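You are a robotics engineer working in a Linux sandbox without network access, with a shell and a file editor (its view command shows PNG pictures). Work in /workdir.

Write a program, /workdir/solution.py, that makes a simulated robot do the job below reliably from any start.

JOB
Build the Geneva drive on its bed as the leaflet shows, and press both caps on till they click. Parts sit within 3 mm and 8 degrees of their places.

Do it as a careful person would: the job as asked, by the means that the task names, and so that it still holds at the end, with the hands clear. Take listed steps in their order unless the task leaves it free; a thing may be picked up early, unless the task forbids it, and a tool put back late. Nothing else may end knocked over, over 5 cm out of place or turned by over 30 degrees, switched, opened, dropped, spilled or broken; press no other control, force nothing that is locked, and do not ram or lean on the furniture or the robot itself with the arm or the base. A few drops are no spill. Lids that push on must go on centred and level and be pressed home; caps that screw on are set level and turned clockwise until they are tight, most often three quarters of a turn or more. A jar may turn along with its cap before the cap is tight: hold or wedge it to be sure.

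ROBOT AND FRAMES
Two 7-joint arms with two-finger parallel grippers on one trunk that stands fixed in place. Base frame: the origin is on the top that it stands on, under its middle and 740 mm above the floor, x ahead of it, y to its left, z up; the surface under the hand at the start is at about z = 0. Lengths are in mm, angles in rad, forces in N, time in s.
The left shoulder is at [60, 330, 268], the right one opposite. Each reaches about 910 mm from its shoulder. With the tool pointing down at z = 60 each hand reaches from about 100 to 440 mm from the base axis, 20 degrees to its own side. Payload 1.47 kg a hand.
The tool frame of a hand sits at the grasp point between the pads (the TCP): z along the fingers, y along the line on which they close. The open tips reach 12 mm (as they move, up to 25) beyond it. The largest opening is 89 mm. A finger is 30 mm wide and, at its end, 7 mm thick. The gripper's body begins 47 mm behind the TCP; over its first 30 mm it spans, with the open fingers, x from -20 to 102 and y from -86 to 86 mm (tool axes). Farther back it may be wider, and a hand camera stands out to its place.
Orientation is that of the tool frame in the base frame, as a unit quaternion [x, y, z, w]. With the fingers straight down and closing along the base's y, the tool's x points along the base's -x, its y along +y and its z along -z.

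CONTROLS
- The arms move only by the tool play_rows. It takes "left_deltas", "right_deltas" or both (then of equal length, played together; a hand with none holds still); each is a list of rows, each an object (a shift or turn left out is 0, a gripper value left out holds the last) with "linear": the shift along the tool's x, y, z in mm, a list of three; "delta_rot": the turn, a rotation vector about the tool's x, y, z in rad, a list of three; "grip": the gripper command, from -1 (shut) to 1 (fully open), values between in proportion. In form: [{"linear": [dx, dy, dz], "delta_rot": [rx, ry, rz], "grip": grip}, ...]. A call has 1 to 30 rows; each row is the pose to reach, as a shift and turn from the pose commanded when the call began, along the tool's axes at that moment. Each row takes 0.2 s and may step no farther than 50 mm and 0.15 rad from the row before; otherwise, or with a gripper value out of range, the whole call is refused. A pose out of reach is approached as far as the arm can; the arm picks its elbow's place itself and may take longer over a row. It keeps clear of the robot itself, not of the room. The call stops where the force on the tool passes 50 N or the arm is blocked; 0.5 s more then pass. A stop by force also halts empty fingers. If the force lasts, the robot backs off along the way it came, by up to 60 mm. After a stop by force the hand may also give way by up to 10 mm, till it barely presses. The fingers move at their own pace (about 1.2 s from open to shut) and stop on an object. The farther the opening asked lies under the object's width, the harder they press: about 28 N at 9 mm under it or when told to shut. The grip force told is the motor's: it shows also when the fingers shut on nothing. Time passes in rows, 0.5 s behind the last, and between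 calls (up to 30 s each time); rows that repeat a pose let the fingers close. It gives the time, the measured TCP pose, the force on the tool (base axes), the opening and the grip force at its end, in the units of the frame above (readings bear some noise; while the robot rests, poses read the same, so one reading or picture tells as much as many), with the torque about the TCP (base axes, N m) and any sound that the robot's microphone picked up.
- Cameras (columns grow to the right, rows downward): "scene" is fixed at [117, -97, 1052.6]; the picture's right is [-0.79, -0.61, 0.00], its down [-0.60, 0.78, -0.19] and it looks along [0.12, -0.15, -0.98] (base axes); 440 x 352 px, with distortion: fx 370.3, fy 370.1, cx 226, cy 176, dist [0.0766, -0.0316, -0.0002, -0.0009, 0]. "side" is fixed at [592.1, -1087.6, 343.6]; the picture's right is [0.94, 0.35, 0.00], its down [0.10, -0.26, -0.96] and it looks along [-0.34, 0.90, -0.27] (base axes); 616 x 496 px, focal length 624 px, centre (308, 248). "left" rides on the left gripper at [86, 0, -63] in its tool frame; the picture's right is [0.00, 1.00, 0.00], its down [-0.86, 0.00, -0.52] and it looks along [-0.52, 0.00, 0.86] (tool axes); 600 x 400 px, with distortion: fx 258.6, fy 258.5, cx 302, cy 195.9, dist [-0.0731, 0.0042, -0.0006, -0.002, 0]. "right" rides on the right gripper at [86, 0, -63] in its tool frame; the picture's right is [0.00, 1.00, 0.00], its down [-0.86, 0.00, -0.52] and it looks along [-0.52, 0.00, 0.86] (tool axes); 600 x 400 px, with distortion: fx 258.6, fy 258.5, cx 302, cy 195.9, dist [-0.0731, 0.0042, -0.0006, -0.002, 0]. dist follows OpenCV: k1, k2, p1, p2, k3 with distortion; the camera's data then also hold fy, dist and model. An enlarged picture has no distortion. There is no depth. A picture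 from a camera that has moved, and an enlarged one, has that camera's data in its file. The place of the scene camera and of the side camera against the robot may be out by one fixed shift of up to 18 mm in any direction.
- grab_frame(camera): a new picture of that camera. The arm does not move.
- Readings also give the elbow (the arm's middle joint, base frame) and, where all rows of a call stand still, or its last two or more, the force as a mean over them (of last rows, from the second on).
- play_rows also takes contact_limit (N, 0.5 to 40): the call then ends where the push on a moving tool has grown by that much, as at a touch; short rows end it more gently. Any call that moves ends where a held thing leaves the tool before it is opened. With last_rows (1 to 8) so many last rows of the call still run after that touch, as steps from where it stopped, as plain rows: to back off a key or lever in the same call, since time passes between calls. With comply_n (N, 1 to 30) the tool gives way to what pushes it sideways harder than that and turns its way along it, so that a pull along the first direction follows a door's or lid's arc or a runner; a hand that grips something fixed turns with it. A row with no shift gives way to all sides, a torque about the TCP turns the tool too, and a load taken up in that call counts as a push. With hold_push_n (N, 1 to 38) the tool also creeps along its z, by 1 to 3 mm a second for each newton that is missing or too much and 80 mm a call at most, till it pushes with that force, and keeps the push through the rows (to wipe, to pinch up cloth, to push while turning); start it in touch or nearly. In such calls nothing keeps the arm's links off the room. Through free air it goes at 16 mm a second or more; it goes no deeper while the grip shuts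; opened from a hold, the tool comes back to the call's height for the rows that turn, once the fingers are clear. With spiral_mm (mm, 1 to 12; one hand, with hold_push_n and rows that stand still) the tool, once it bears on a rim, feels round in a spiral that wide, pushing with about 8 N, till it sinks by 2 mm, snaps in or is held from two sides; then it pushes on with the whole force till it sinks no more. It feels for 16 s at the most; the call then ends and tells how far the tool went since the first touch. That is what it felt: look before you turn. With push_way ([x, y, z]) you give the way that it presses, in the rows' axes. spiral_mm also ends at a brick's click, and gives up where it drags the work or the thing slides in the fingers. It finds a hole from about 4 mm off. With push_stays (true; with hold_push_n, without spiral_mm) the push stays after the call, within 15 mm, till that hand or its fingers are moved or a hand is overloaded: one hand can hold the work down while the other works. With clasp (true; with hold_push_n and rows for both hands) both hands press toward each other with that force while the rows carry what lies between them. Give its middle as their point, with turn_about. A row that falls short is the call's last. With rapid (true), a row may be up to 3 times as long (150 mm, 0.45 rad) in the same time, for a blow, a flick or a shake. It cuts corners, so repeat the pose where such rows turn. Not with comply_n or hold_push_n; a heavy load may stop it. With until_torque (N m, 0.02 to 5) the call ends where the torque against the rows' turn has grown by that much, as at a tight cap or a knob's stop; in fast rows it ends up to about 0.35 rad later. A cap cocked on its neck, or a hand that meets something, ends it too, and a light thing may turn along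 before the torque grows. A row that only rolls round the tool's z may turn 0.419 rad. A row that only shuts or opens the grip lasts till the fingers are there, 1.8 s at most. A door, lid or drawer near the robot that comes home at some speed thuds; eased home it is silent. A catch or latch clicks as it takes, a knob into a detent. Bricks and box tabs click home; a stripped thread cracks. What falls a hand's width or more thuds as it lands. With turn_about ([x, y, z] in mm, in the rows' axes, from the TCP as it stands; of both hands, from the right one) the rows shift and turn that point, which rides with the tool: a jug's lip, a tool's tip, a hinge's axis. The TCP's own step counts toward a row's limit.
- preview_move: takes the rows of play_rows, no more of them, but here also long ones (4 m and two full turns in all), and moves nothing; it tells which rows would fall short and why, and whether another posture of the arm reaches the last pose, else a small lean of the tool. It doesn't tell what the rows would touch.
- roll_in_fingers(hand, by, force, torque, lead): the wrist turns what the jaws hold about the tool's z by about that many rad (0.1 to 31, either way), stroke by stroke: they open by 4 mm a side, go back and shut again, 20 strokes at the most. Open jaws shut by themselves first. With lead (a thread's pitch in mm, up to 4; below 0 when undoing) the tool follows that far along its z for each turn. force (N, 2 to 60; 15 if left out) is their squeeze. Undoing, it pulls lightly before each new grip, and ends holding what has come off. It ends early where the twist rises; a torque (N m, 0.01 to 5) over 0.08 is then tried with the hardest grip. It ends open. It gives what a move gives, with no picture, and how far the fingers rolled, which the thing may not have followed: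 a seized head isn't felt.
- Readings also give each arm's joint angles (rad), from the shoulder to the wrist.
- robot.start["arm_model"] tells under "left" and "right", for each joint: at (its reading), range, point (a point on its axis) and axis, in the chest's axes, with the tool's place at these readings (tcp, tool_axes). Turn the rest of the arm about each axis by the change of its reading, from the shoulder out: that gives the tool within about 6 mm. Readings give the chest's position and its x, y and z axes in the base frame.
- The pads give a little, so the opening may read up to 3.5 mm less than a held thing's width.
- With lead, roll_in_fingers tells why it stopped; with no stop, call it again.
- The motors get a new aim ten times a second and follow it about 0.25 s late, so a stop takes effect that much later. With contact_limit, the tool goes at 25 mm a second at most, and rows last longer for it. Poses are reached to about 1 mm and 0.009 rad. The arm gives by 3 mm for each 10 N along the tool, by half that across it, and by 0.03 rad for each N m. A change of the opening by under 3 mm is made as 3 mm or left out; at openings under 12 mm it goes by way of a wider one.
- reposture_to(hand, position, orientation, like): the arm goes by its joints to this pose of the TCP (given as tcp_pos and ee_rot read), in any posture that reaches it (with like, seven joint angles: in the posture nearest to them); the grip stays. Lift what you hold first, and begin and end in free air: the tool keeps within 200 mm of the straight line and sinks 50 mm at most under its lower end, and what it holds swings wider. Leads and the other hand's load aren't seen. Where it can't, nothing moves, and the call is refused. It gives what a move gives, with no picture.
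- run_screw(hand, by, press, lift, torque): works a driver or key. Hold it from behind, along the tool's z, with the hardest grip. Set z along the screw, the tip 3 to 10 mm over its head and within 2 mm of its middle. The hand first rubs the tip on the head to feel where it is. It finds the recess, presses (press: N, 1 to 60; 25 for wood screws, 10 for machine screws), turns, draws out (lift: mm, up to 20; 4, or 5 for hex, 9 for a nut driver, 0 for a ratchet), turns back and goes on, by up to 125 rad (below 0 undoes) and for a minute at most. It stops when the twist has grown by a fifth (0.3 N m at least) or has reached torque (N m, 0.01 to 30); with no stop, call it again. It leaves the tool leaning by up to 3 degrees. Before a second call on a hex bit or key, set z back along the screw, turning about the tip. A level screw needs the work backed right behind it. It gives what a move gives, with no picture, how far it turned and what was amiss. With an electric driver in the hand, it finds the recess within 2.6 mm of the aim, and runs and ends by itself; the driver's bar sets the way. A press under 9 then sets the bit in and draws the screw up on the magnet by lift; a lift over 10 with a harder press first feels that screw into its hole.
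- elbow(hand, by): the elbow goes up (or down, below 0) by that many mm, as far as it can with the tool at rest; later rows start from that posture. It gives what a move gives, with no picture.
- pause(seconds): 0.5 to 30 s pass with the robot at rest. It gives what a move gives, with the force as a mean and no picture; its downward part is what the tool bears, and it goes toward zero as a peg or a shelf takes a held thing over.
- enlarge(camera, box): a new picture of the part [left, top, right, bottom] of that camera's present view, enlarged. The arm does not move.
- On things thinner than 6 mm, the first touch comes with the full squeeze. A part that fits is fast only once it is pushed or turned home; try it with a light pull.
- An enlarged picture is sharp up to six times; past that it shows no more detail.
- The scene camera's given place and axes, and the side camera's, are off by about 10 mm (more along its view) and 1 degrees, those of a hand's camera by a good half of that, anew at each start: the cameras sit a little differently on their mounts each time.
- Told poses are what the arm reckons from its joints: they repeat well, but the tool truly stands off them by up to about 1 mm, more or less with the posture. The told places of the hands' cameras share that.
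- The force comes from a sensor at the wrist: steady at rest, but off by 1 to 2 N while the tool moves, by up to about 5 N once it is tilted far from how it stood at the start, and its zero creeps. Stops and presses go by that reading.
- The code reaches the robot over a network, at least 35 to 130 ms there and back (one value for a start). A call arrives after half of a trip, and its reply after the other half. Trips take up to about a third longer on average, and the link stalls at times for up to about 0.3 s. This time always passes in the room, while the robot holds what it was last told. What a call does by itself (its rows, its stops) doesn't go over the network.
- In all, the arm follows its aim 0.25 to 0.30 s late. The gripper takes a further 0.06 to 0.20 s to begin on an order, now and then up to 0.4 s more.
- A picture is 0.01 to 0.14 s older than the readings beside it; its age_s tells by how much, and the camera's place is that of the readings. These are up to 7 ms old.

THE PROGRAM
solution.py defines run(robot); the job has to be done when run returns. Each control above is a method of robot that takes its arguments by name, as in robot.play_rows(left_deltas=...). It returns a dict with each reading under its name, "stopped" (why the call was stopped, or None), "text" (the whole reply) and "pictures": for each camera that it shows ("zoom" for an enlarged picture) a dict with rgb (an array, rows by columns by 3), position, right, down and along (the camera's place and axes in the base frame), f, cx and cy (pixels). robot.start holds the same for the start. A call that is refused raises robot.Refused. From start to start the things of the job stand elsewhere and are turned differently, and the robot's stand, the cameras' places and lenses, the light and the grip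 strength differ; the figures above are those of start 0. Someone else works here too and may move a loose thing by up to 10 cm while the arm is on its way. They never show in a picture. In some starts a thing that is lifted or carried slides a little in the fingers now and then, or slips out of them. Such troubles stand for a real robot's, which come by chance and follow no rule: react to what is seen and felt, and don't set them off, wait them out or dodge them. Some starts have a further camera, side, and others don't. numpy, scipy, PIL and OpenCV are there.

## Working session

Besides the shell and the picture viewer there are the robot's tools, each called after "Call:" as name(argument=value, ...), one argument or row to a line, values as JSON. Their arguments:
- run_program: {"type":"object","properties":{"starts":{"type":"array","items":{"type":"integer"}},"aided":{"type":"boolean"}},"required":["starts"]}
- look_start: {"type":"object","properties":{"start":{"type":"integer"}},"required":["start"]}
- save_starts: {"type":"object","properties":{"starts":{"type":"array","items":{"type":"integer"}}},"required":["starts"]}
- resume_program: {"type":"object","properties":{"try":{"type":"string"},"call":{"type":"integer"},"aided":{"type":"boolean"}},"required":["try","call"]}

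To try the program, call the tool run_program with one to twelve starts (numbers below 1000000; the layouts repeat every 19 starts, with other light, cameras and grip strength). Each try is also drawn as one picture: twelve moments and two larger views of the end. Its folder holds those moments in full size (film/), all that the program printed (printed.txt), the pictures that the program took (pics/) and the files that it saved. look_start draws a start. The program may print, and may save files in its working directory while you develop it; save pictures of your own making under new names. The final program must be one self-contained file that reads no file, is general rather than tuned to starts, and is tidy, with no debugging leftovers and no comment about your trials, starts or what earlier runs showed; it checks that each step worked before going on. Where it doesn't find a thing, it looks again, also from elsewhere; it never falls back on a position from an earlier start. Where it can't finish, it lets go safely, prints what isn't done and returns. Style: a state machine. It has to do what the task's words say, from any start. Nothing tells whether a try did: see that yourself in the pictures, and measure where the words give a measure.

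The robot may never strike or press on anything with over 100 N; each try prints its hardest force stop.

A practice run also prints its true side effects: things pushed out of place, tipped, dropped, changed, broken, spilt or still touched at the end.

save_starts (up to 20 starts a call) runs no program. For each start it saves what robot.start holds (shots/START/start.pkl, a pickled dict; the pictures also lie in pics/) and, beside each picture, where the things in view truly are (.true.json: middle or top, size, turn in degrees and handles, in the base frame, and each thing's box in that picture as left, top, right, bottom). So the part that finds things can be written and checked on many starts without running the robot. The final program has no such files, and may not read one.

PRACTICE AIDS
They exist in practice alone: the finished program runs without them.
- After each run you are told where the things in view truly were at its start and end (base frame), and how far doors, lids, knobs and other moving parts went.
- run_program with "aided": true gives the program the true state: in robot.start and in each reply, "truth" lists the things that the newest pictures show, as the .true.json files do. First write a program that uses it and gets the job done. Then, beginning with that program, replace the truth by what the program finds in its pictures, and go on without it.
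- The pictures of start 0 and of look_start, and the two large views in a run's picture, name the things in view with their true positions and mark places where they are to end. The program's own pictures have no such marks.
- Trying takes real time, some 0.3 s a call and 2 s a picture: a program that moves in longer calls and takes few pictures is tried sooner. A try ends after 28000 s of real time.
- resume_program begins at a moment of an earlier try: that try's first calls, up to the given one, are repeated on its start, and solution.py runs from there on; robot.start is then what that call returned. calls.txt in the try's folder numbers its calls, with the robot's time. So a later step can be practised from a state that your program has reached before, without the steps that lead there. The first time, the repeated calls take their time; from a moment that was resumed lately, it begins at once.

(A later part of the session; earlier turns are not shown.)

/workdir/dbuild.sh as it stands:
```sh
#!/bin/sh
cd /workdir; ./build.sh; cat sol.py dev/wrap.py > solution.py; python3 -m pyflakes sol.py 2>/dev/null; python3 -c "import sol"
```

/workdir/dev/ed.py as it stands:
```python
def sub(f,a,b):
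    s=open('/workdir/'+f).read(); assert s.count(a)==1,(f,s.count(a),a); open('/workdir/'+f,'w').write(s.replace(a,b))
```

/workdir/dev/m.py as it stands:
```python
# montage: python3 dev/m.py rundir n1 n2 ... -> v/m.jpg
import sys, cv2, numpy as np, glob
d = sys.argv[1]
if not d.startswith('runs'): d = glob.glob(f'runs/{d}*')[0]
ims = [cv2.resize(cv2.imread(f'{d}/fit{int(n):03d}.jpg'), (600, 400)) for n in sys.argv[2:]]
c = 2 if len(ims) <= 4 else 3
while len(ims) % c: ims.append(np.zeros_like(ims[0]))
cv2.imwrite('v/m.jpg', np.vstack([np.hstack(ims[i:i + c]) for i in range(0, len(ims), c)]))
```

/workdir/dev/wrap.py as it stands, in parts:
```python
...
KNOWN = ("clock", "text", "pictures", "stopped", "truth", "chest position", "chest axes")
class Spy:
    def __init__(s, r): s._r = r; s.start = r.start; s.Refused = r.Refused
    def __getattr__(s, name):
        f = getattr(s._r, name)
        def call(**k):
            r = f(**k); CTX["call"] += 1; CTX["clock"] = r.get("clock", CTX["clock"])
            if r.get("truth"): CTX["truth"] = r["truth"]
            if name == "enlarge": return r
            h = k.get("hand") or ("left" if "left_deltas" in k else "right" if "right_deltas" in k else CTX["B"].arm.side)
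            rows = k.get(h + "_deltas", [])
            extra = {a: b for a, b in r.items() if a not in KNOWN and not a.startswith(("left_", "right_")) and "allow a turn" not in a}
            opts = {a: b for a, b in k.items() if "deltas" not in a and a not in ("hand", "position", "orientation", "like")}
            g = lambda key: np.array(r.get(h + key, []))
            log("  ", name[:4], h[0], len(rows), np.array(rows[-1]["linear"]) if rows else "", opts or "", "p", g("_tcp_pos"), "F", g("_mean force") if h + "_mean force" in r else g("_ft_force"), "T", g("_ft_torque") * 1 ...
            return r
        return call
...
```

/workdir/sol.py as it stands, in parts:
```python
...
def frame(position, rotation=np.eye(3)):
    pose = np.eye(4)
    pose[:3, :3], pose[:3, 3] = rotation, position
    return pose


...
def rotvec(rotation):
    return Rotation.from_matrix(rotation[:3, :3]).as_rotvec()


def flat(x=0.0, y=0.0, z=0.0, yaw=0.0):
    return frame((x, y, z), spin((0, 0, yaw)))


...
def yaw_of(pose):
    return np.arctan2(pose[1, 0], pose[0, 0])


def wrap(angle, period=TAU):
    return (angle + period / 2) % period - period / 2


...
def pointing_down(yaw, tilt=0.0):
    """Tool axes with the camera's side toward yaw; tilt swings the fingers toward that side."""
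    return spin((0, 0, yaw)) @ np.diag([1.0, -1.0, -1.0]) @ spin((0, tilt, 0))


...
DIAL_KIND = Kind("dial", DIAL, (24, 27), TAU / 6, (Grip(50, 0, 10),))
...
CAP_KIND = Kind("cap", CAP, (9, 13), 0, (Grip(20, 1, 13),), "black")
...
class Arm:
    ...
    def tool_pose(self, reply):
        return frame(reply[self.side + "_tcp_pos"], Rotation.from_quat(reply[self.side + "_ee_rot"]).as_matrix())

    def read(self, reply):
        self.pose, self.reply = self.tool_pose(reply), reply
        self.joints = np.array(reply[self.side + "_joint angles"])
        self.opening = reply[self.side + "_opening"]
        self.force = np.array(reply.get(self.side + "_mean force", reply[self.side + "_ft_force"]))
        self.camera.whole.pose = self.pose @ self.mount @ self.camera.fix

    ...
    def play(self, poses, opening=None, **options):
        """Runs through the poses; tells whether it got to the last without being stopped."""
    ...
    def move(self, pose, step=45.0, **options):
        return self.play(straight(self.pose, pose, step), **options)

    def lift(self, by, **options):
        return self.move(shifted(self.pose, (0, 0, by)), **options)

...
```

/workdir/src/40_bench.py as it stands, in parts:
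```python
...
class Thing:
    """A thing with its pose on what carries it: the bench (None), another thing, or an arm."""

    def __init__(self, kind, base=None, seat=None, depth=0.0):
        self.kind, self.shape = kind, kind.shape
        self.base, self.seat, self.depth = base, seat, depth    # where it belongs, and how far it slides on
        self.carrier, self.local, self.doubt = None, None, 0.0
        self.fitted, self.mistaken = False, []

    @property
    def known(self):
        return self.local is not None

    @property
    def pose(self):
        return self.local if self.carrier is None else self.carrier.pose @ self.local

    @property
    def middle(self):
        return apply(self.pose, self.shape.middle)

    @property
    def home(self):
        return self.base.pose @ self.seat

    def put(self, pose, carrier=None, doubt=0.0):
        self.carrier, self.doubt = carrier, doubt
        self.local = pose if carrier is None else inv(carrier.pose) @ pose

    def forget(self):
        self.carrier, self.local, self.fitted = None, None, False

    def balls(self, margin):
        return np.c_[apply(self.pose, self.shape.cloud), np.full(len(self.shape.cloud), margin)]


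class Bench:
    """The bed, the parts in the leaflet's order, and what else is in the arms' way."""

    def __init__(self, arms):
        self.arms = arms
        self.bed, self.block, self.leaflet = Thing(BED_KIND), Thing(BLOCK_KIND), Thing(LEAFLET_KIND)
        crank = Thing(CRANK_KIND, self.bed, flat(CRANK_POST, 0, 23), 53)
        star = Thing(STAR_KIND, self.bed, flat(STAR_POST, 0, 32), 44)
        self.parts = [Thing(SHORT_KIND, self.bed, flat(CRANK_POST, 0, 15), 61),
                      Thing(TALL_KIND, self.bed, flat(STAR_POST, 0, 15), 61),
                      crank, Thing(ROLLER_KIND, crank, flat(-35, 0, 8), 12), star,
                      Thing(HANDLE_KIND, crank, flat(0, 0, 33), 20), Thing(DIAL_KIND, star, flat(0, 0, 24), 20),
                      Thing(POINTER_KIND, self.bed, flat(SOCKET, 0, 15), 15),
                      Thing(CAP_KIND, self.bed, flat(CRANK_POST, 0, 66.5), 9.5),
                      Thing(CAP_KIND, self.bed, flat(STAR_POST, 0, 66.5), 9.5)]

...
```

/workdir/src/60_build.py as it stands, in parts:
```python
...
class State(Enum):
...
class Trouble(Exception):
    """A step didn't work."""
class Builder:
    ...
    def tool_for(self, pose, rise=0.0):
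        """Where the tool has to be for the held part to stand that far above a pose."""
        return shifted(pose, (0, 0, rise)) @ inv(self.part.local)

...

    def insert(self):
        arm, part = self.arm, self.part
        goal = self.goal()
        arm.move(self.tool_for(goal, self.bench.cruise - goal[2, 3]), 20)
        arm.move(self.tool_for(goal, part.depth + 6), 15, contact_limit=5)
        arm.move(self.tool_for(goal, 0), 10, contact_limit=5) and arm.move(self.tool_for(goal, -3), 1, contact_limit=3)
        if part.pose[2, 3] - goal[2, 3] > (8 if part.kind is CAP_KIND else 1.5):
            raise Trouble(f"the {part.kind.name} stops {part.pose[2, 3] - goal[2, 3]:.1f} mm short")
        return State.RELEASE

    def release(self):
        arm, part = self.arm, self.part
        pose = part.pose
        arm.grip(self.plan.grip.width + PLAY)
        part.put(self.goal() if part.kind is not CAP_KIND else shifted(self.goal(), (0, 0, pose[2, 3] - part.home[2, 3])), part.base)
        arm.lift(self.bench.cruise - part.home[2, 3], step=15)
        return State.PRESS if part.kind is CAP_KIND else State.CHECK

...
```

```bash
cd /workdir; for s in 18 9 0 10; do echo == $s; grep mount runs/012_start$s/log.txt; tail -13 runs/012_start$s/log.txt | cut -c1-170; done
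```

```text
== 18
  46.6 #23   mount [-3.2  1.   0.5] [-0.5 -0.2  0.6] misfit 0.84 err [ 0.8 -0.3  1.5] -0.1 tilt 0
 109.4 #64    play l 2 [ 0. -0.  0.]  p [ 387.  -164.3   27.8] F [-0.2 -0.2  0.1] T [ 1. -7.  0.] o 25.6  
 111.4 #65    play l 7 [ -0.2   0.  -88.2]  p [ 387.4 -164.8  115.9] F [ 0.1  0.1 -0.7] T [-2.  1.  0.] o 25.6  
 111.4 #65 CARRY tall collar 
 113.5 #66    play l 7 [-131.2 -111.5   -8.5]  p [418.8   4.5 125.6] F [ 0.4  0.1 -0.4] T [-2.  5.  1.] o 25.6  
 113.5 #67   fit16 bed 0.68 n=687 moved [-0.3  0.2 -0.1] [-0.1 -0.2 -0. ] err [ 0.3 -0.3  1.9] -0.0 tilt 0 0.1s
 113.5 #68   fit17 tall collar 0.78 n=525 moved [-0.8  0.1  0. ] [ 0.1  0.2 -1.4] err [-1.4  0.6 -0.2] 0.0 tilt 1 0.0s
 113.5 #68 INSERT tall collar 
 114.7 #69    play l 1 [-0.2 -0.1  9.8]  p [418.    4.8 116.3] F [-0.1  0.4 -0.6] T [-7. -1.  0.] o 25.6  
 115.6 #70    play l 1 [ 0.5 -0.3  6.5] {'contact_limit': 5} p [419.2   4.4 109.9] F [ 0.   0.4 -0.5] T [-5.  0.  0.] o 25.6  
 116.9 #71    play l 7 [-0.2 -0.2 67.1] {'contact_limit': 5} p [419.2   4.6 102.9] F [ 0.1  0.3 -0.7] T [-5.  1.  0.] o 25.6 stopped in row 2 (left hand): the force on th
 116.9 #71 !! Trouble the tall collar stops 60.1 mm short
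 116.9 #71 RECOVER tall collar 
 116.9 #71 END 10.807320555
== 9
  38.6 #22   mount [ 4.  11.5  3.6] [ 0.4 -0.4 -0.1] misfit 0.50 err [ 1.1 -0.1  1.5] -0.6 tilt 0
  76.8 #44    play r 2 [-0.  0.  0.]  p [ 261.3 -127.    26.4] F [ 0.3  0.1 -0.1] T [-6.  4.  1.] o 25.9  
  79.1 #45    play r 8 [ -0.1   0.  -87.9]  p [ 260.6 -127.   114.8] F [ 0.2  0.1 -0.8] T [-3.  1. -1.] o 25.9  
  79.1 #45 CARRY short collar 
  81.0 #46    play r 5 [ 24.1 108.8  -9.5]  p [ 355.6 -187.   124.3] F [ 0.1  0.3 -0.2] T [-5.  2.  1.] o 25.9  
  81.0 #47   fit10 bed 0.81 n=680 moved [ 0.5 -0.3  0.6] [-0.   0.1  0. ] err [ 1.6 -0.5  2.1] -0.6 tilt 0 0.1s
  81.0 #48   fit11 short collar 0.76 n=560 moved [-0.2 -0.6 -0.2] [-0.   0.2  0.1] err [ 0.  -0.7 -0.2] 0.0 tilt 0 0.0s
  81.0 #48 INSERT short collar 
  82.3 #49    play r 1 [-0.3 -0.4  9.2]  p [ 354.2 -186.8  115.3] F [ 0.1  0.4 -0.6] T [-7.  1.  1.] o 25.9  
  83.2 #50    play r 1 [0.9 0.3 6.2] {'contact_limit': 5} p [ 355.1 -186.7  109.5] F [ 0.2  0.2 -0.1] T [-4.  2.  0.] o 25.9  
  84.7 #51    play r 7 [-0.1  0.2 67.4] {'contact_limit': 5} p [ 355.3 -186.5   98.5] F [ 1.5  0.8 -0.5] T [-3.  1.  1.] o 25.9 stopped in row 2 (right hand): the force o
  84.7 #51 !! Trouble the short collar stops 56.4 mm short
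  84.7 #51 RECOVER short collar 
  84.7 #51 END 9.993791336
== 0
  36.6 #23   mount [-5.9 -2.5 -6.4] [-0.3  0.2  0.2] misfit 1.31 err [-0.4 -0.5  1.5] -0.1 tilt 0
  75.3 #46    play r 2 [ 0.  0. -0.]  p [164.1 140.   26.3] F [-0.1  0.3  0.2] T [-5. -1.  1.] o 26.0  
  77.3 #47    play r 7 [ -0.2   0.  -88.3]  p [164.5 139.5 114.4] F [ 0.1  0.3 -0.2] T [-4.  2.  0.] o 26.0  
  77.3 #47 CARRY short collar 
  81.3 #48    play r 16 [-366.1  293.3   -6.8]  p [ 353.8 -289.1  123.7] F [-0.1  0.1 -0.4] T [-3. -2.  0.] o 26.0  
  81.3 #49   fit12 bed 0.70 n=690 moved [0.4 0.6 0.3] [-0.1 -0.  -0.1] err [0.  0.1 1.8] -0.2 tilt 0 0.0s
  81.3 #50   fit13 short collar 0.77 n=488 moved [-0.6  0.7 -0.4] [-0.2  0.4 -0.4] err [-1.   0.6 -0.3] 0.0 tilt 0 0.0s
  81.3 #50 INSERT short collar 
  82.2 #51    play r 1 [-0.9  1.3  8.3]  p [ 354.  -291.   116.1] F [ 0.2  0.4 -0.4] T [-5.  1.  0.] o 26.0  
  83.1 #52    play r 1 [-0.7 -0.6  6.8] {'contact_limit': 5} p [ 352.9 -289.9  108.1] F [ 0.1  0.1 -0.1] T [-1.  1.  1.] o 26.0  
  84.4 #53    play r 7 [-0.2  1.  65.8] {'contact_limit': 5} p [ 353.1 -290.4   99.1] F [-0.2  0.2 -0.2] T [-4. -3.  1.] o 26.0 stopped in row 2 (right hand): the force o
  84.4 #53 !! Trouble the short collar stops 56.8 mm short
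  84.4 #53 RECOVER short collar 
  84.4 #53 END 10.350792738
== 10
  45.3 #23   mount [-3.1 -1.7  4.4] [-0.1  0.  -1.1] misfit 1.56 err [ 0.4 -0.6  1.5] 1.4 tilt 0
 113.2 #64    play l 2 [0. 0. 0.]  p [683.9  12.   27.1] F [-0.   0.3  0.7] T [-1. -4.  0.] o 25.9  
 115.5 #65    play l 8 [ -0.2  -0.1 -88. ]  p [684.   11.4 114.6] F [-0.5  0.3 -0.6] T [-3. -6.  0.] o 25.9  
 115.5 #65 CARRY short collar 
 118.1 #66    play l 9 [-284.6   36.6   -7.4]  p [418.9 122.3 125. ] F [-0.1  0.  -0.3] T [ 0. -2.  0.] o 25.9  
 118.1 #67   fit14 bed 0.77 n=888 moved [-0.8  0.4  0.4] [-0.  -0.2  0. ] err [-0.4 -0.2  1.9] 1.4 tilt 0 0.1s
 118.1 #68   fit15 short collar 0.75 n=547 moved [-0.6  0.1 -0.4] [0.2 0.3 0.4] err [-1.1 -0.4 -0.5] 0.0 tilt 1 0.0s
 118.1 #68 INSERT short collar 
 119.3 #69    play l 1 [0.5 0.8 9.1]  p [418.5 121.2 116.5] F [-0.4  0.2  0.4] T [-2. -4.  0.] o 25.9  
 120.4 #70    play l 1 [-0.1 -0.1  6.6] {'contact_limit': 5} p [418.6 121.6 108.9] F [ 0.1  0.3 -0.1] T [-3.  2.  0.] o 25.9  
 121.8 #71    play l 7 [ 0.2  0.  66. ] {'contact_limit': 5} p [418.7 121.  101. ] F [-0.3  0.1  0.2] T [ 0. -5. -1.] o 25.9 stopped in row 2 (left hand): the force on th
 121.8 #71 !! Trouble the short collar stops 58.1 mm short
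 121.8 #71 RECOVER short collar 
 121.8 #71 END 11.943389907
```

```bash
cd /workdir; cat > dev/x_head.py <<'E'
import numpy as np, time
from scipy.spatial.transform import Rotation
np.set_printoptions(precision=2, suppress=True, linewidth=250)
LOG = open("log.txt", "w")
def show(tag, r, h, full=False):
    g = lambda k: np.array(r.get(h + k, []))
    extra = {a: b for a, b in r.items() if a not in ("clock", "text", "pictures", "stopped", "truth", "chest position", "chest axes") and not a.startswith(("left_", "right_")) and "allow a turn" not in a}
    print(f"{r['clock']:.1f}", tag, "p", g("_tcp_pos"), "q", np.degrees((Rotation.from_quat(g("_ee_rot"))*Rotation.from_quat([1,0,0,0])).as_euler("zyx")), "F", g("_mean force") if h + "_mean force" in r else g("_ft_force"), "T", g("_ft_torque") * 100, "o", g("_opening"), r.get("stopped") or "", extra or "", file=LOG, flush=True)
    if full: print(r["text"], file=LOG, flush=True)
def rows(robot, h, L, tag="", full=False, **k):
    R = [dict(linear=list(map(float, l[:3])), delta_rot=list(map(float, l[3:6])) or [0, 0, 0]) for l in L]
    r = robot.play_rows(**{h + "_deltas": R}, **k); show(f"{tag} {L[-1]} {k}", r, h, full); return r
E
cat dev/x_head.py > solution.py; cat >> solution.py <<'E'
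def run(robot):
    h = "left"; print(list(robot.start.keys()), file=LOG)
    show("start", robot.start, h)
    for i in range(3): rows(robot, h, [(0, 0, 0)] * 2, "still")
    for d in ((0.5,0,0),(0.5,0,0),(0.5,0,0),(-0.5,0,0),(-0.5,0,0),(-0.5,0,0),(0,0.5,0),(0,0.5,0),(0,-0.5,0),(0,-0.5,0)):
        rows(robot, h, [d] * 2, "step")
    # plain push onto the chamfer
    for i in range(12):
        r = rows(robot, h, [(0, 0, 1.5)] * 3, "plain")
        if abs(r[h + "_mean force"][2]) > 20: break
    rows(robot, h, [(0, 0, -20)] * 3, "up")
    rows(robot, h, [(0, 0, 0)] * 10, "hp+comply", hold_push_n=6, comply_n=1, full=True)
    rows(robot, h, [(0, 0, 0)] * 20, "hp+comply", hold_push_n=6, comply_n=1)
    rows(robot, h, [(0, 0, 0)] * 10, "hp+comply", hold_push_n=6, comply_n=1)
E
echo
```

```text
(no output)
```

Call:
resume_program(
  try="012_start18",
  call=70,
)

```text
start 18: the program ran to its end; ended at 155 s after 29 calls; force stops 0; side effects: gd tall is still touched; picture: runs/013_start18/film.png
truly, at the start (base frame, mm): drive bed middle [400.0, 5.0, 38.0], turned 0.0 degrees; short collar middle [423.0, 104.0, 4.0], turned 113.0 degrees; tall collar middle [388.0, -164.0, 9.0], turned 96.0 degrees; crank wheel middle [175.0, 34.0, 22.0], turned 60.0 degrees; pin roller middle [346.0, -94.0, 5.0], turned 175.0 degrees; star wheel middle [602.0, 111.0, 17.0], turned 100.0 degrees; crank handle middle [364.0, -244.0, 20.0], turned 88.0 degrees; index dial middle [423.0, 195.0, 5.0], turned 94.0 degrees; dial pointer middle [328.0, 181.0, 34.0], turned -21.0 degrees; post cap middle [696.0, -31.0, 8.0], turned -65.0 degrees; post cap middle [581.0, -81.0, 8.0], turned 78.0 degrees; pointer block middle [327.0, 181.0, 11.0], turned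 -21.0 degrees; leaflet middle [433.0, 346.0, 133.0], turned -2.0 degrees
truly, at the end (base frame, mm): drive bed middle [400.0, 5.0, 38.0], turned 0.0 degrees; short collar middle [348.0, 5.0, 19.0], turned 113.0 degrees; tall collar middle [419.0, 4.0, 79.0], turned 112.0 degrees; crank wheel middle [175.0, 34.0, 22.0], turned 60.0 degrees; pin roller middle [346.0, -94.0, 5.0], turned 175.0 degrees; star wheel middle [602.0, 111.0, 17.0], turned 100.0 degrees; crank handle middle [364.0, -244.0, 20.0], turned 88.0 degrees; index dial middle [423.0, 195.0, 5.0], turned 94.0 degrees; dial pointer middle [328.0, 181.0, 34.0], turned -21.0 degrees; post cap middle [696.0, -31.0, 8.0], turned -65.0 degrees; post cap middle [581.0, -81.0, 8.0], turned 78.0 degrees; pointer block middle [327.0, 181.0, 11.0], turned -21.0 degrees; leaflet middle [433.0, 346.0, 133.0], turned -2.0 degrees
```

```bash
cd /workdir; cat $(ls -d runs/* | tail -1)/log.txt | cut -c1-420
```

```text
['stopped', 'text', 'clock', 'left_tcp_pos', 'left_ee_rot', 'left_ft_force', 'left_ft_torque', 'left_opening', 'left_grip_force', 'left_joint angles', 'left_elbow', 'right_tcp_pos', 'right_ee_rot', 'right_ft_force', 'right_ft_torque', 'right_opening', 'right_grip_force', 'right_joint angles', 'right_elbow', "left joints allow a turn about the tool's z of", 'chest position', 'chest axes', 'pictures', 'arm_model']
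115.6 start p [419.1   4.4 109.8] q [-42.92   0.51  -0.05] F [ 0.   0.4 -0.5] T [-5.  0.  0.] o 25.6  {'arm_model': {'left': {'at': [0.84544, -0.27576, -0.1775, 1.97205, -0.04869, 1.44094, -2.46074], 'range': [[-3.05433, 3.05433], [-2.02458, 2.05949], [-3.05433, 3.05433], [-0.05236, 3.15905], [-3.05433, 3.05433], [-1.65806, 3.10669], [-3.05433, 3.05433]], 'point': [[60.0, 330.0, 0.0], [60.0, 330.0, 0.0], [7.1, 389.7,
116.7 still (0, 0, 0) {} p [419.    4.5 109.9] q [-42.92   0.51  -0.05] F [ 0.03  0.26 -0.54] T [-4.  1.  0.] o 25.6  
117.7 still (0, 0, 0) {} p [419.    4.5 109.9] q [-42.92   0.51  -0.05] F [ 0.05  0.26 -0.55] T [-6.  2.  0.] o 25.6  
118.8 still (0, 0, 0) {} p [419.    4.5 109.9] q [-42.92   0.51  -0.05] F [ 0.04  0.26 -0.56] T [-4.  1.  0.] o 25.6  
119.8 step (0.5, 0, 0) {} p [419.    4.5 109.9] q [-42.92   0.51  -0.05] F [ 0.1  0.2 -0.5] T [-4.  2.  0.] o 25.6  
120.8 step (0.5, 0, 0) {} p [419.8   4.2 109.7] q [-42.92   0.51  -0.05] F [ 0.1  0.5 -0.7] T [-8.  1.  0.] o 25.6  
121.8 step (0.5, 0, 0) {} p [419.9   4.2 109.8] q [-42.92   0.51  -0.05] F [ 0.   0.4 -0.5] T [-6.  0.  0.] o 25.6  
122.9 step (-0.5, 0, 0) {} p [419.8   4.2 109.8] q [-42.92   0.51  -0.05] F [ 0.   0.3 -0.6] T [-4. -1.  0.] o 25.6  
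123.9 step (-0.5, 0, 0) {} p [419.8   4.2 109.8] q [-42.92   0.51  -0.05] F [-0.2  0.4 -0.6] T [-7. -3.  0.] o 25.6  
125.0 step (-0.5, 0, 0) {} p [419.    4.3 109.5] q [-42.92   0.51  -0.05] F [ 0.3 -0.1 -0.4] T [2. 4. 0.] o 25.6  
126.0 step (0, 0.5, 0) {} p [419.    4.3 109.4] q [-42.92   0.51  -0.05] F [ 0.2  0.1 -0.1] T [-2.  3.  0.] o 25.6  
127.0 step (0, 0.5, 0) {} p [418.9   3.5 109.9] q [-42.92   0.51  -0.05] F [ 0.1  0.3 -0.3] T [-4.  0.  0.] o 25.6  
128.1 step (0, -0.5, 0) {} p [418.9   3.7 109.7] q [-42.92   0.51  -0.05] F [ 0.1  0.2 -0.4] T [-2.  0.  0.] o 25.6  
129.1 step (0, -0.5, 0) {} p [419.2   4.9 109.6] q [-42.92   0.51  -0.05] F [ 0.   0.  -0.8] T [0. 0. 0.] o 25.6  
130.4 plain (0, 0, 1.5) {} p [419.    4.8 108. ] q [-42.92   0.51  -0.05] F [ 0.04  0.03 -0.54] T [-1.  3.  0.] o 25.6  
131.6 plain (0, 0, 1.5) {} p [419.3   4.9 106.9] q [-42.92   0.51  -0.05] F [-0.12  0.07 -0.59] T [ 1. -2.  0.] o 25.6  
132.8 plain (0, 0, 1.5) {} p [419.2   4.7 105.3] q [-42.92   0.51  -0.05] F [-0.01  0.12 -0.64] T [-2. -4.  0.] o 25.6  
134.1 plain (0, 0, 1.5) {} p [419.3   4.5 103.9] q [-42.92   0.51  -0.05] F [ 0.16  0.27 -0.65] T [-6.  0.  0.] o 25.6  
135.3 plain (0, 0, 1.5) {} p [419.1   4.6 102.3] q [-42.92   0.51  -0.05] F [ 0.03 -0.02 -0.45] T [-2.  1.  0.] o 25.6  
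136.5 plain (0, 0, 1.5) {} p [418.9   4.7 102.1] q [-42.92   0.62  -0.  ] F [-1.06  0.88  2.33] T [4. 4. 0.] o 25.6  
137.8 plain (0, 0, 1.5) {} p [418.7   4.8 101.8] q [-42.92   0.62  -0.  ] F [-1.92  1.58  4.63] T [6. 8. 0.] o 25.6  
139.0 plain (0, 0, 1.5) {} p [418.6   4.8 100.8] q [-42.92   0.62  -0.  ] F [-2.57  1.99  6.8 ] T [ 7. 12.  0.] o 25.6  
140.2 plain (0, 0, 1.5) {} p [418.8   4.3 100. ] q [-42.92   0.62  -0.  ] F [-3.6   2.69  7.63] T [ 5. 15.  0.] o 25.6  
141.5 plain (0, 0, 1.5) {} p [418.9   4.2  99.2] q [-42.92   0.62  -0.  ] F [-3.36  3.38  9.88] T [ 5. 19.  1.] o 25.6  
142.7 plain (0, 0, 1.5) {} p [418.8   4.1  97.1] q [-42.92   0.51  -0.05] F [-3.34  3.52  9.73] T [-2.  8.  0.] o 26.0  
143.9 plain (0, 0, 1.5) {} p [418.8   4.1  97. ] q [-42.92   0.51  -0.05] F [-4.36  4.39 11.53] T [-1. 10. -1.] o 26.0  
145.2 up (0, 0, -20) {} p [418.7   4.3 111.6] q [-42.92   0.51  -0.05] F [-0.25  0.11 -0.59] T [ 0. -2.  0.] o 26.0  
147.8 hp+comply (0, 0, 0) {'hold_push_n': 6, 'comply_n': 1} p [418.9   4.5  96.7] q [-42.92   0.23  -0.28] F [-0.22  0.26  1.84] T [-8.  2.  0.] o 26.0  
clock: 147.8
left_tcp_pos: [418.9, 4.5, 96.7]
left_ee_rot: [0.931, -0.366, -0.001, 0.003]
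left_ft_force: [0.0, -0.7, 3.7]
left_mean force: [-0.22, 0.26, 1.84]
left_ft_torque: [-0.08, 0.02, 0.0]
left_opening: 26.0
left_grip_force: 24.5
left_joint angles: [0.443, 0.243, 0.298, 2.157, -0.093, 0.756, 0.052]
left_elbow: [161.1, 264.8, 539.9]
right_tcp_pos: [60.2, -749.5, 510.5]
right_ee_rot: [-0.706, 0.708, 0.001, 0.001]
right_ft_force: [-0.1, -0.1, 0.4]
right_mean force: [0.0, -0.11, 0.39]
right_ft_torque: [0.01, -0.01, 0.01]
right_opening: 88.8
right_grip_force: 0.0
right_joint angles: [-0.756, 0.003, -0.819, 1.196, 0.003, 1.946, 0.002]
right_elbow: [61.0, -383.0, 561.0]
left joints allow a turn about the tool's z of: [3.665, -3.142]
chest position: [0.1, 0.0, 267.9]
chest axes: [[1.0, 0.0, 0.0], [0.0, 1.0, 0.0], [0.0, 0.0, 1.0]]
152.4 hp+comply (0, 0, 0) {'hold_push_n': 6, 'comply_n': 1} p [418.8   4.5  96.6] q [-42.92   0.23  -0.28] F [-0.78 -0.07  5.46] T [-11.   0.   0.] o 26.0  
155.1 hp+comply (0, 0, 0) {'hold_push_n': 6, 'comply_n': 1} p [418.8   4.5  96.6] q [-42.92   0.23  -0.28] F [-0.8  -0.09  5.5 ] T [-8.  5.  0.] o 26.0  
```

```bash
cd /workdir; cat dev/x_head.py > solution.py; cat >> solution.py <<'E'
def goto(robot, h, r, p, n=3, **k):
    R = Rotation.from_quat(r[h + "_ee_rot"]).as_matrix(); d = R.T @ (np.array(p) - r[h + "_tcp_pos"])
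    m = max(1, int(np.linalg.norm(d) / 20) + 1)
    return rows(robot, h, [tuple(np.round(d * min(1, (i + 1) / m), 2)) for i in range(m + n - 1)], "goto", **k)
def run(robot):
    h = "left"; r = robot.start; P = np.array(r[h + "_tcp_pos"])
    def back(r):
        r = goto(robot, h, r, [*r[h + "_tcp_pos"][:2], 112]); r = goto(robot, h, r, P); return goto(robot, h, r, P)
    r = rows(robot, h, [(0, 0, 1.0 * i) for i in range(1, 26)], "comply rows", comply_n=1)
    r = rows(robot, h, [(0, 0, 0)] * 2, "still")
    r = back(r)
    r = rows(robot, h, [(0, 0, 0)] * 10, "hp12+comply", hold_push_n=12, comply_n=1)
    r = rows(robot, h, [(0, 0, 0)] * 10, "hp12+comply", hold_push_n=12, comply_n=1)
    r = back(r)
    r = rows(robot, h, [(0, 0, 0)] * 5, "spiral", hold_push_n=8, spiral_mm=4, full=False)
    print(r["text"][-700:], file=LOG)
    r = rows(robot, h, [(0, 0, 0)] * 2, "still")
E
echo
```

```text
(no output)
```

Call:
resume_program(
  try="012_start18",
  call=70,
)

```text
start 18: the program ran to its end; ended at 149 s after 12 calls; force stops 0; side effects: gd tall is still touched; picture: runs/014_start18/film.png
truly, at the start (base frame, mm): drive bed middle [400.0, 5.0, 38.0], turned 0.0 degrees; short collar middle [423.0, 104.0, 4.0], turned 113.0 degrees; tall collar middle [388.0, -164.0, 9.0], turned 96.0 degrees; crank wheel middle [175.0, 34.0, 22.0], turned 60.0 degrees; pin roller middle [346.0, -94.0, 5.0], turned 175.0 degrees; star wheel middle [602.0, 111.0, 17.0], turned 100.0 degrees; crank handle middle [364.0, -244.0, 20.0], turned 88.0 degrees; index dial middle [423.0, 195.0, 5.0], turned 94.0 degrees; dial pointer middle [328.0, 181.0, 34.0], turned -21.0 degrees; post cap middle [696.0, -31.0, 8.0], turned -65.0 degrees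; post cap middle [581.0, -81.0, 8.0], turned 78.0 degrees; pointer block middle [327.0, 181.0, 11.0], turned -21.0 degrees; leaflet middle [433.0, 346.0, 133.0], turned -2.0 degrees
truly, at the end (base frame, mm): drive bed middle [400.0, 5.0, 38.0], turned 0.0 degrees; short collar middle [348.0, 5.0, 19.0], turned 113.0 degrees; tall collar middle [418.0, 5.0, 24.0], turned 113.0 degrees; crank wheel middle [175.0, 34.0, 22.0], turned 60.0 degrees; pin roller middle [346.0, -94.0, 5.0], turned 175.0 degrees; star wheel middle [602.0, 111.0, 17.0], turned 100.0 degrees; crank handle middle [364.0, -244.0, 20.0], turned 88.0 degrees; index dial middle [423.0, 195.0, 5.0], turned 94.0 degrees; dial pointer middle [328.0, 181.0, 34.0], turned -21.0 degrees; post cap middle [696.0, -31.0, 8.0], turned -65.0 degrees; post cap middle [581.0, -81.0, 8.0], turned 78.0 degrees; pointer block middle [327.0, 181.0, 11.0], turned -21.0 degrees; leaflet middle [433.0, 346.0, 133.0], turned -2.0 degrees
```

```bash
cd /workdir; cat $(ls -d runs/* | tail -1)/log.txt | sed 's/np.float64//g' | cut -c1-420
```

```text
121.2 comply rows (0, 0, 25.0) {'comply_n': 1} p [417.5   5.5  84.8] q [-42.93   0.77   0.55] F [ 0.2 -0.2 -0.5] T [-4. -3.  0.] o 25.6  
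122.3 still (0, 0, 0) {} p [417.5   5.5  84.8] q [-42.93   0.77   0.55] F [ 0.16 -0.3  -0.63] T [0. 0. 0.] o 25.6  
123.7 goto ((-0.44), (0.06), (-27.2)) {} p [417.5   5.4 112.1] q [-42.93   0.77   0.55] F [ 0.21  0.09 -0.89] T [-3.  4.  0.] o 25.6  
125.0 goto ((1.89), (-0.36), (2.27)) {} p [418.5   4.8 109.4] q [-42.93   0.77   0.55] F [ 0.15  0.04 -0.76] T [ 2.  1. -1.] o 25.6  
126.2 goto ((0.71), (-0.11), (-0.41)) {} p [419.5   4.6 110.2] q [-42.93   0.77   0.55] F [ 0.04  0.17 -0.6 ] T [-2.  0.  0.] o 25.6  
128.9 hp12+comply (0, 0, 0) {'hold_push_n': 12, 'comply_n': 1} p [418.6   4.6  96.1] q [-42.93   1.2    0.72] F [-1.26  1.09  7.67] T [-10.  -4.   0.] o 25.6  
131.6 hp12+comply (0, 0, 0) {'hold_push_n': 12, 'comply_n': 1} p [418.4   4.7  95.6] q [-42.93   0.98   0.63] F [-0.11  1.11 10.68] T [-9.  2.  0.] o 25.6  
132.8 goto ((-0.33), (0.06), (-16.4)) {} p [416.    7.2 104.6] q [-42.94   1.54   1.1 ] F [ 0.72 -0.36 -0.83] T [-1.  5.  0.] o 25.6  
134.1 goto ((4.0), (-0.04), (-5.33)) {} p [419.3   4.5 109.8] q [-42.94   1.54   1.1 ] F [ 0.04  0.19 -0.61] T [-1. -2.  0.] o 25.6  
135.3 goto ((-0.08), (0.21), (0.0)) {} p [418.9   3.5 109.5] q [-42.94   1.54   1.1 ] F [-0.05 -0.06 -0.7 ] T [1. 1. 0.] o 25.6  
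147.9 spiral (0, 0, 0) {'hold_push_n': 8, 'spiral_mm': 4} p [417.4   5.2  41.8] q [-42.46   0.54   0.82] F [0.18 1.09 4.31] T [-2.  4.  0.] o 25.6 stopped in row 5 (left hand): it sank and bears again, or is held from two sides; the commanded pose is now the measured one {'the left tool went since the first touch': [-1.1, 0.8, -54.3], 'stopped in row 5 (left hand)': 'it sank and bears again, or is held from two sides
.2, 248.1, 524.2]
right_tcp_pos: [60.2, -749.4, 510.5]
right_ee_rot: [-0.706, 0.708, 0.001, 0.001]
right_ft_force: [0.1, 0.0, 0.5]
right_mean force: [0.02, -0.08, 0.37]
right_ft_torque: [0.0, 0.01, 0.01]
right_opening: 88.8
right_grip_force: 0.1
right_joint angles: [-0.756, 0.003, -0.817, 1.197, 0.003, 1.946, 0.002]
right_elbow: [61.0, -383.0, 561.0]
left joints allow a turn about the tool's z of: [3.665, -3.665]
the left tool went since the first touch: [-1.1, 0.8, -54.3]
chest position: [0.1, 0.0, 267.9]
chest axes: [[1.0, 0.0, 0.0], [0.0, 1.0, 0.0], [0.0, 0.0, 1.0]]
stopped in row 5 (left hand): it sank and bears again, or is held from two sides; the commanded pose is now the measured one
148.9 still (0, 0, 0) {} p [417.6   5.1  41.8] q [-42.46   0.54   0.82] F [-0.21  0.35  0.1 ] T [-5.  1.  0.] o 25.6  
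```

```bash
cd /workdir
python3 - <<'E'
import sys; sys.path.insert(0,'dev')
from ed import sub
sub('src/40_bench.py','flat(0, 0, 33), 20), Thing(DIAL_KIND, star, flat(0, 0, 24), 20)','flat(0, 0, 33), 10), Thing(DIAL_KIND, star, flat(0, 0, 24), 10)')
s=open('src/60_build.py').read()
a=s.index('    def insert(self):'); b=s.index('    def release(self):')
s=s[:a]+'''    @property
    def height(self):
        """How far the part stands above its home."""
        return self.part.pose[2, 3] - self.part.home[2, 3]

    def slide(self, to, step, limit):
        """Lowers the held part to a height, giving way sideways; tells whether it got there."""
        self.arm.lift(to - self.height, step=step, comply_n=1, contact_limit=limit)
        return self.height < max(to, 0) + 2

    def feel(self):
        """Feels round for the way in."""
        arm = self.arm
        arm.play([arm.pose] * 3, hold_push_n=8, spiral_mm=4, push_way=(-arm.pose[2, :3]).tolist())

    def wiggle(self):
        """Turns the part to and fro under a light push."""
        arm, pose = self.arm, self.part.pose
        for way in (1, -1):
            for turn in (0.02, 0.04, 0.06, 0.08):
                if self.height < 2:
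                    return
                start = self.part.pose
                arm.play([frame(start[:3, 3], pose[:3, :3]) @ flat(yaw=way * turn) @ inv(self.part.local)] * 3,
                         hold_push_n=4, push_way=(-arm.pose[2, :3]).tolist())

    def insert(self):
        arm, part = self.arm, self.part
        goal = self.goal()
        arm.move(self.tool_for(goal, self.bench.cruise - goal[2, 3]), 20)
        arm.move(self.tool_for(goal, part.depth + 3), 15, contact_limit=5)
        if not self.slide(max(part.depth - 9, 1), 1, 14):
            self.feel()
        if self.height > 14:
            self.slide(13, 5, 12)
        self.slide(-3, 1, 5)
        if self.height > 2 and part.kind.period:
            self.wiggle()
        if self.height > (8 if part.kind is CAP_KIND else 2):
            raise Trouble(f"the {part.kind.name} stops {self.height:.1f} mm short")
        return State.RELEASE

'''+s[b:]
open('src/60_build.py','w').write(s)
sub('dev/wrap.py','''r.get("stopped") or "", extra or "")''','''(r.get("stopped") or "").replace("; the commanded pose is now the measured one", "").replace("the force on the tool changed by as much as was asked", "LIMIT"), {a: b for a, b in extra.items() if "stopped" not in a} or "", rel())''')
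sub('dev/wrap.py','class Spy:','''def rel():
    B = CTX["B"]; p = B.held
    if not p or CTX["state"] not in ("insert", "release"): return ""
    pose = B.arm.tool_pose(CTX["r"]) @ p.local; d = pose[:3, 3] - p.home[:3, 3]
    return f"rel {d @ pointing_down(yaw_of(B.arm.pose)) * (1, 1, -1)} {np.degrees(rotvec(pose @ inv(B.goal())))}"
class Spy:''')
sub('dev/wrap.py','CTX["call"] += 1;','CTX["call"] += 1; CTX["r"] = r;')
sub('dev/wrap.py','("hand", "position", "orientation", "like")','("hand", "position", "orientation", "like", "push_way")')
E
./dbuild.sh
```

```text
(no output)
```

Call:
run_program(
  starts=[18,9,0,10],
  aided=true,
)

```text
start 18: the program ran to its end; ended at 454 s after 267 calls; force stops 0; side effects: none; picture: runs/015_start18/film.png
truly, at the start (base frame, mm): drive bed middle [400.0, 5.0, 38.0], turned 0.0 degrees; short collar middle [423.0, 104.0, 4.0], turned 113.0 degrees; tall collar middle [388.0, -164.0, 9.0], turned 96.0 degrees; crank wheel middle [175.0, 34.0, 22.0], turned 60.0 degrees; pin roller middle [346.0, -94.0, 5.0], turned 175.0 degrees; star wheel middle [602.0, 111.0, 17.0], turned 100.0 degrees; crank handle middle [364.0, -244.0, 20.0], turned 88.0 degrees; index dial middle [423.0, 195.0, 5.0], turned 94.0 degrees; dial pointer middle [328.0, 181.0, 34.0], turned -21.0 degrees; post cap middle [696.0, -31.0, 8.0], turned -65.0 degrees; post cap middle [581.0, -81.0, 8.0], turned 78.0 degrees; pointer block middle [327.0, 181.0, 11.0], turned -21.0 degrees; leaflet middle [433.0, 346.0, 133.0], turned -2.0 degrees
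truly, at the end (base frame, mm): drive bed middle [400.0, 5.0, 38.0], turned 0.0 degrees; short collar middle [348.0, 5.0, 19.0], turned 113.0 degrees; tall collar middle [418.0, 5.0, 24.0], turned 111.0 degrees; crank wheel middle [348.0, 5.0, 45.0], turned 179.0 degrees; pin roller middle [313.0, 6.0, 36.0], turned -124.0 degrees; star wheel middle [418.0, 5.0, 49.0], turned 60.0 degrees; crank handle middle [335.0, 5.0, 76.0], turned 179.0 degrees; index dial middle [418.0, 5.0, 61.0], turned 120.0 degrees; dial pointer middle [470.0, 5.0, 41.0], turned 0.0 degrees; post cap middle [348.0, 5.0, 74.0], turned -35.0 degrees; post cap middle [418.0, 5.0, 74.0], turned 68.0 degrees

start 9: the program ran to its end; ended at 248 s after 139 calls; force stops 0; side effects: none; picture: runs/015_start9/film.png
truly, at the start (base frame, mm): drive bed middle [395.0, -155.0, 38.0], turned 38.0 degrees; short collar middle [260.0, -127.0, 4.0], turned 120.0 degrees; tall collar middle [597.0, -317.0, 9.0], turned 60.0 degrees; crank wheel middle [144.0, -83.0, 22.0], turned 101.0 degrees; pin roller middle [232.0, -226.0, 5.0], turned -89.0 degrees; star wheel middle [308.0, -394.0, 17.0], turned 65.0 degrees; crank handle middle [90.0, 115.0, 20.0], turned 73.0 degrees; index dial middle [513.0, -370.0, 5.0], turned 47.0 degrees; dial pointer middle [270.0, 20.0, 34.0], turned -33.0 degrees; post cap middle [433.0, -352.0, 8.0], turned -154.0 degrees; post cap middle [607.0, -483.0, 8.0], turned -145.0 degrees; leaflet middle [523.0, 46.0, 133.0], turned -46.0 degrees; pointer block middle [269.0, 21.0, 11.0], turned -33.0 degrees
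truly, at the end (base frame, mm): drive bed middle [395.0, -155.0, 38.0], turned 38.0 degrees; short collar middle [354.0, -187.0, 19.0], turned 99.0 degrees; tall collar middle [409.0, -144.0, 24.0], turned 82.0 degrees; crank wheel middle [354.0, -187.0, 45.0], turned -145.0 degrees; pin roller middle [326.0, -207.0, 36.0], turned -156.0 degrees; star wheel middle [308.0, -394.0, 17.0], turned 65.0 degrees; crank handle middle [90.0, 115.0, 20.0], turned 73.0 degrees; index dial middle [513.0, -370.0, 5.0], turned 47.0 degrees; dial pointer middle [270.0, 20.0, 34.0], turned -33.0 degrees; post cap middle [433.0, -352.0, 8.0], turned -154.0 degrees; post cap middle [607.0, -483.0, 8.0], turned -145.0 degrees; pointer block middle [269.0, 21.0, 11.0], turned -33.0 degrees; leaflet middle [523.0, 46.0, 133.0], turned -46.0 degrees
check: the roller is not seen in its place

start 0: the program ran to its end; ended at 218 s after 125 calls; force stops 0; side effects: gd crank is still touched; gd roller is still touched; picture: runs/015_start0/film.png
truly, at the start (base frame, mm): drive bed middle [322.0, -333.0, 38.0], turned -125.0 degrees; short collar middle [166.0, 140.0, 4.0], turned 165.0 degrees; tall collar middle [447.0, -77.0, 9.0], turned -101.0 degrees; crank wheel middle [173.0, -5.0, 22.0], turned -137.0 degrees; pin roller middle [291.0, -170.0, 5.0], turned 36.0 degrees; star wheel middle [564.0, -427.0, 17.0], turned -37.0 degrees; crank handle middle [103.0, -174.0, 20.0], turned -180.0 degrees; index dial middle [454.0, -214.0, 5.0], turned 61.0 degrees; dial pointer middle [339.0, 2.0, 33.0], turned -29.0 degrees; post cap middle [541.0, -214.0, 8.0], turned -89.0 degrees; post cap middle [454.0, -599.0, 8.0], turned -78.0 degrees; leaflet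 middle [588.0, 12.0, 133.0], turned -46.0 degrees; pointer block middle [337.0, 3.0, 11.0], turned -29.0 degrees
truly, at the end (base frame, mm): drive bed middle [322.0, -333.0, 38.0], turned -125.0 degrees; short collar middle [352.0, -291.0, 19.0], turned 93.0 degrees; tall collar middle [311.0, -348.0, 24.0], turned 153.0 degrees; crank wheel middle [352.0, -291.0, 45.0], turned 40.0 degrees; pin roller middle [371.0, -260.0, 46.0], turned 63.0 degrees; star wheel middle [564.0, -427.0, 17.0], turned -37.0 degrees; crank handle middle [103.0, -174.0, 20.0], turned -180.0 degrees; index dial middle [454.0, -214.0, 5.0], turned 61.0 degrees; dial pointer middle [339.0, 2.0, 33.0], turned -29.0 degrees; post cap middle [541.0, -214.0, 8.0], turned -89.0 degrees; post cap middle [454.0, -599.0, 8.0], turned -78.0 degrees; pointer block middle [337.0, 3.0, 11.0], turned -29.0 degrees; leaflet middle [588.0, 12.0, 133.0], turned -46.0 degrees
insert: the roller stops 9.5 mm short

start 10: the program ran to its end; ended at 203 s after 118 calls; force stops 0; side effects: none; picture: runs/015_start10/film.png
truly, at the start (base frame, mm): drive bed middle [435.0, 172.0, 38.0], turned 70.0 degrees; short collar middle [600.0, 7.0, 4.0], turned -119.0 degrees; tall collar middle [275.0, 165.0, 9.0], turned -76.0 degrees; crank wheel middle [670.0, 187.0, 22.0], turned 83.0 degrees; pin roller middle [740.0, 43.0, 5.0], turned -39.0 degrees; star wheel middle [226.0, 17.0, 17.0], turned 175.0 degrees; crank handle middle [518.0, -35.0, 20.0], turned -93.0 degrees; index dial middle [408.0, -60.0, 5.0], turned 109.0 degrees; dial pointer middle [638.0, -63.0, 34.0], turned -167.0 degrees; post cap middle [223.0, 113.0, 8.0], turned -10.0 degrees; post cap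 middle [435.0, 2.0, 8.0], turned -62.0 degrees; leaflet middle [564.0, -280.0, 133.0], turned -179.0 degrees; pointer block middle [640.0, -62.0, 11.0], turned -167.0 degrees
truly, at the end (base frame, mm): drive bed middle [435.0, 172.0, 38.0], turned 70.0 degrees; short collar middle [418.0, 122.0, 19.0], turned -137.0 degrees; tall collar middle [441.0, 189.0, 24.0], turned -81.0 degrees; crank wheel middle [417.0, 123.0, 45.0], turned -111.0 degrees; pin roller middle [374.0, 70.0, 8.0], turned -163.0 degrees; star wheel middle [226.0, 17.0, 17.0], turned 175.0 degrees; crank handle middle [518.0, -35.0, 20.0], turned -93.0 degrees; index dial middle [408.0, -60.0, 5.0], turned 109.0 degrees; dial pointer middle [638.0, -63.0, 34.0], turned -167.0 degrees; post cap middle [223.0, 113.0, 8.0], turned -10.0 degrees; post cap middle [435.0, 2.0, 8.0], turned -62.0 degrees; pointer block middle [640.0, -62.0, 11.0], turned -167.0 degrees; leaflet middle [564.0, -280.0, 133.0], turned -179.0 degrees
carry: stopped in row 13 (left hand): the held thing left the tool; the commanded pose is now the measured one
```

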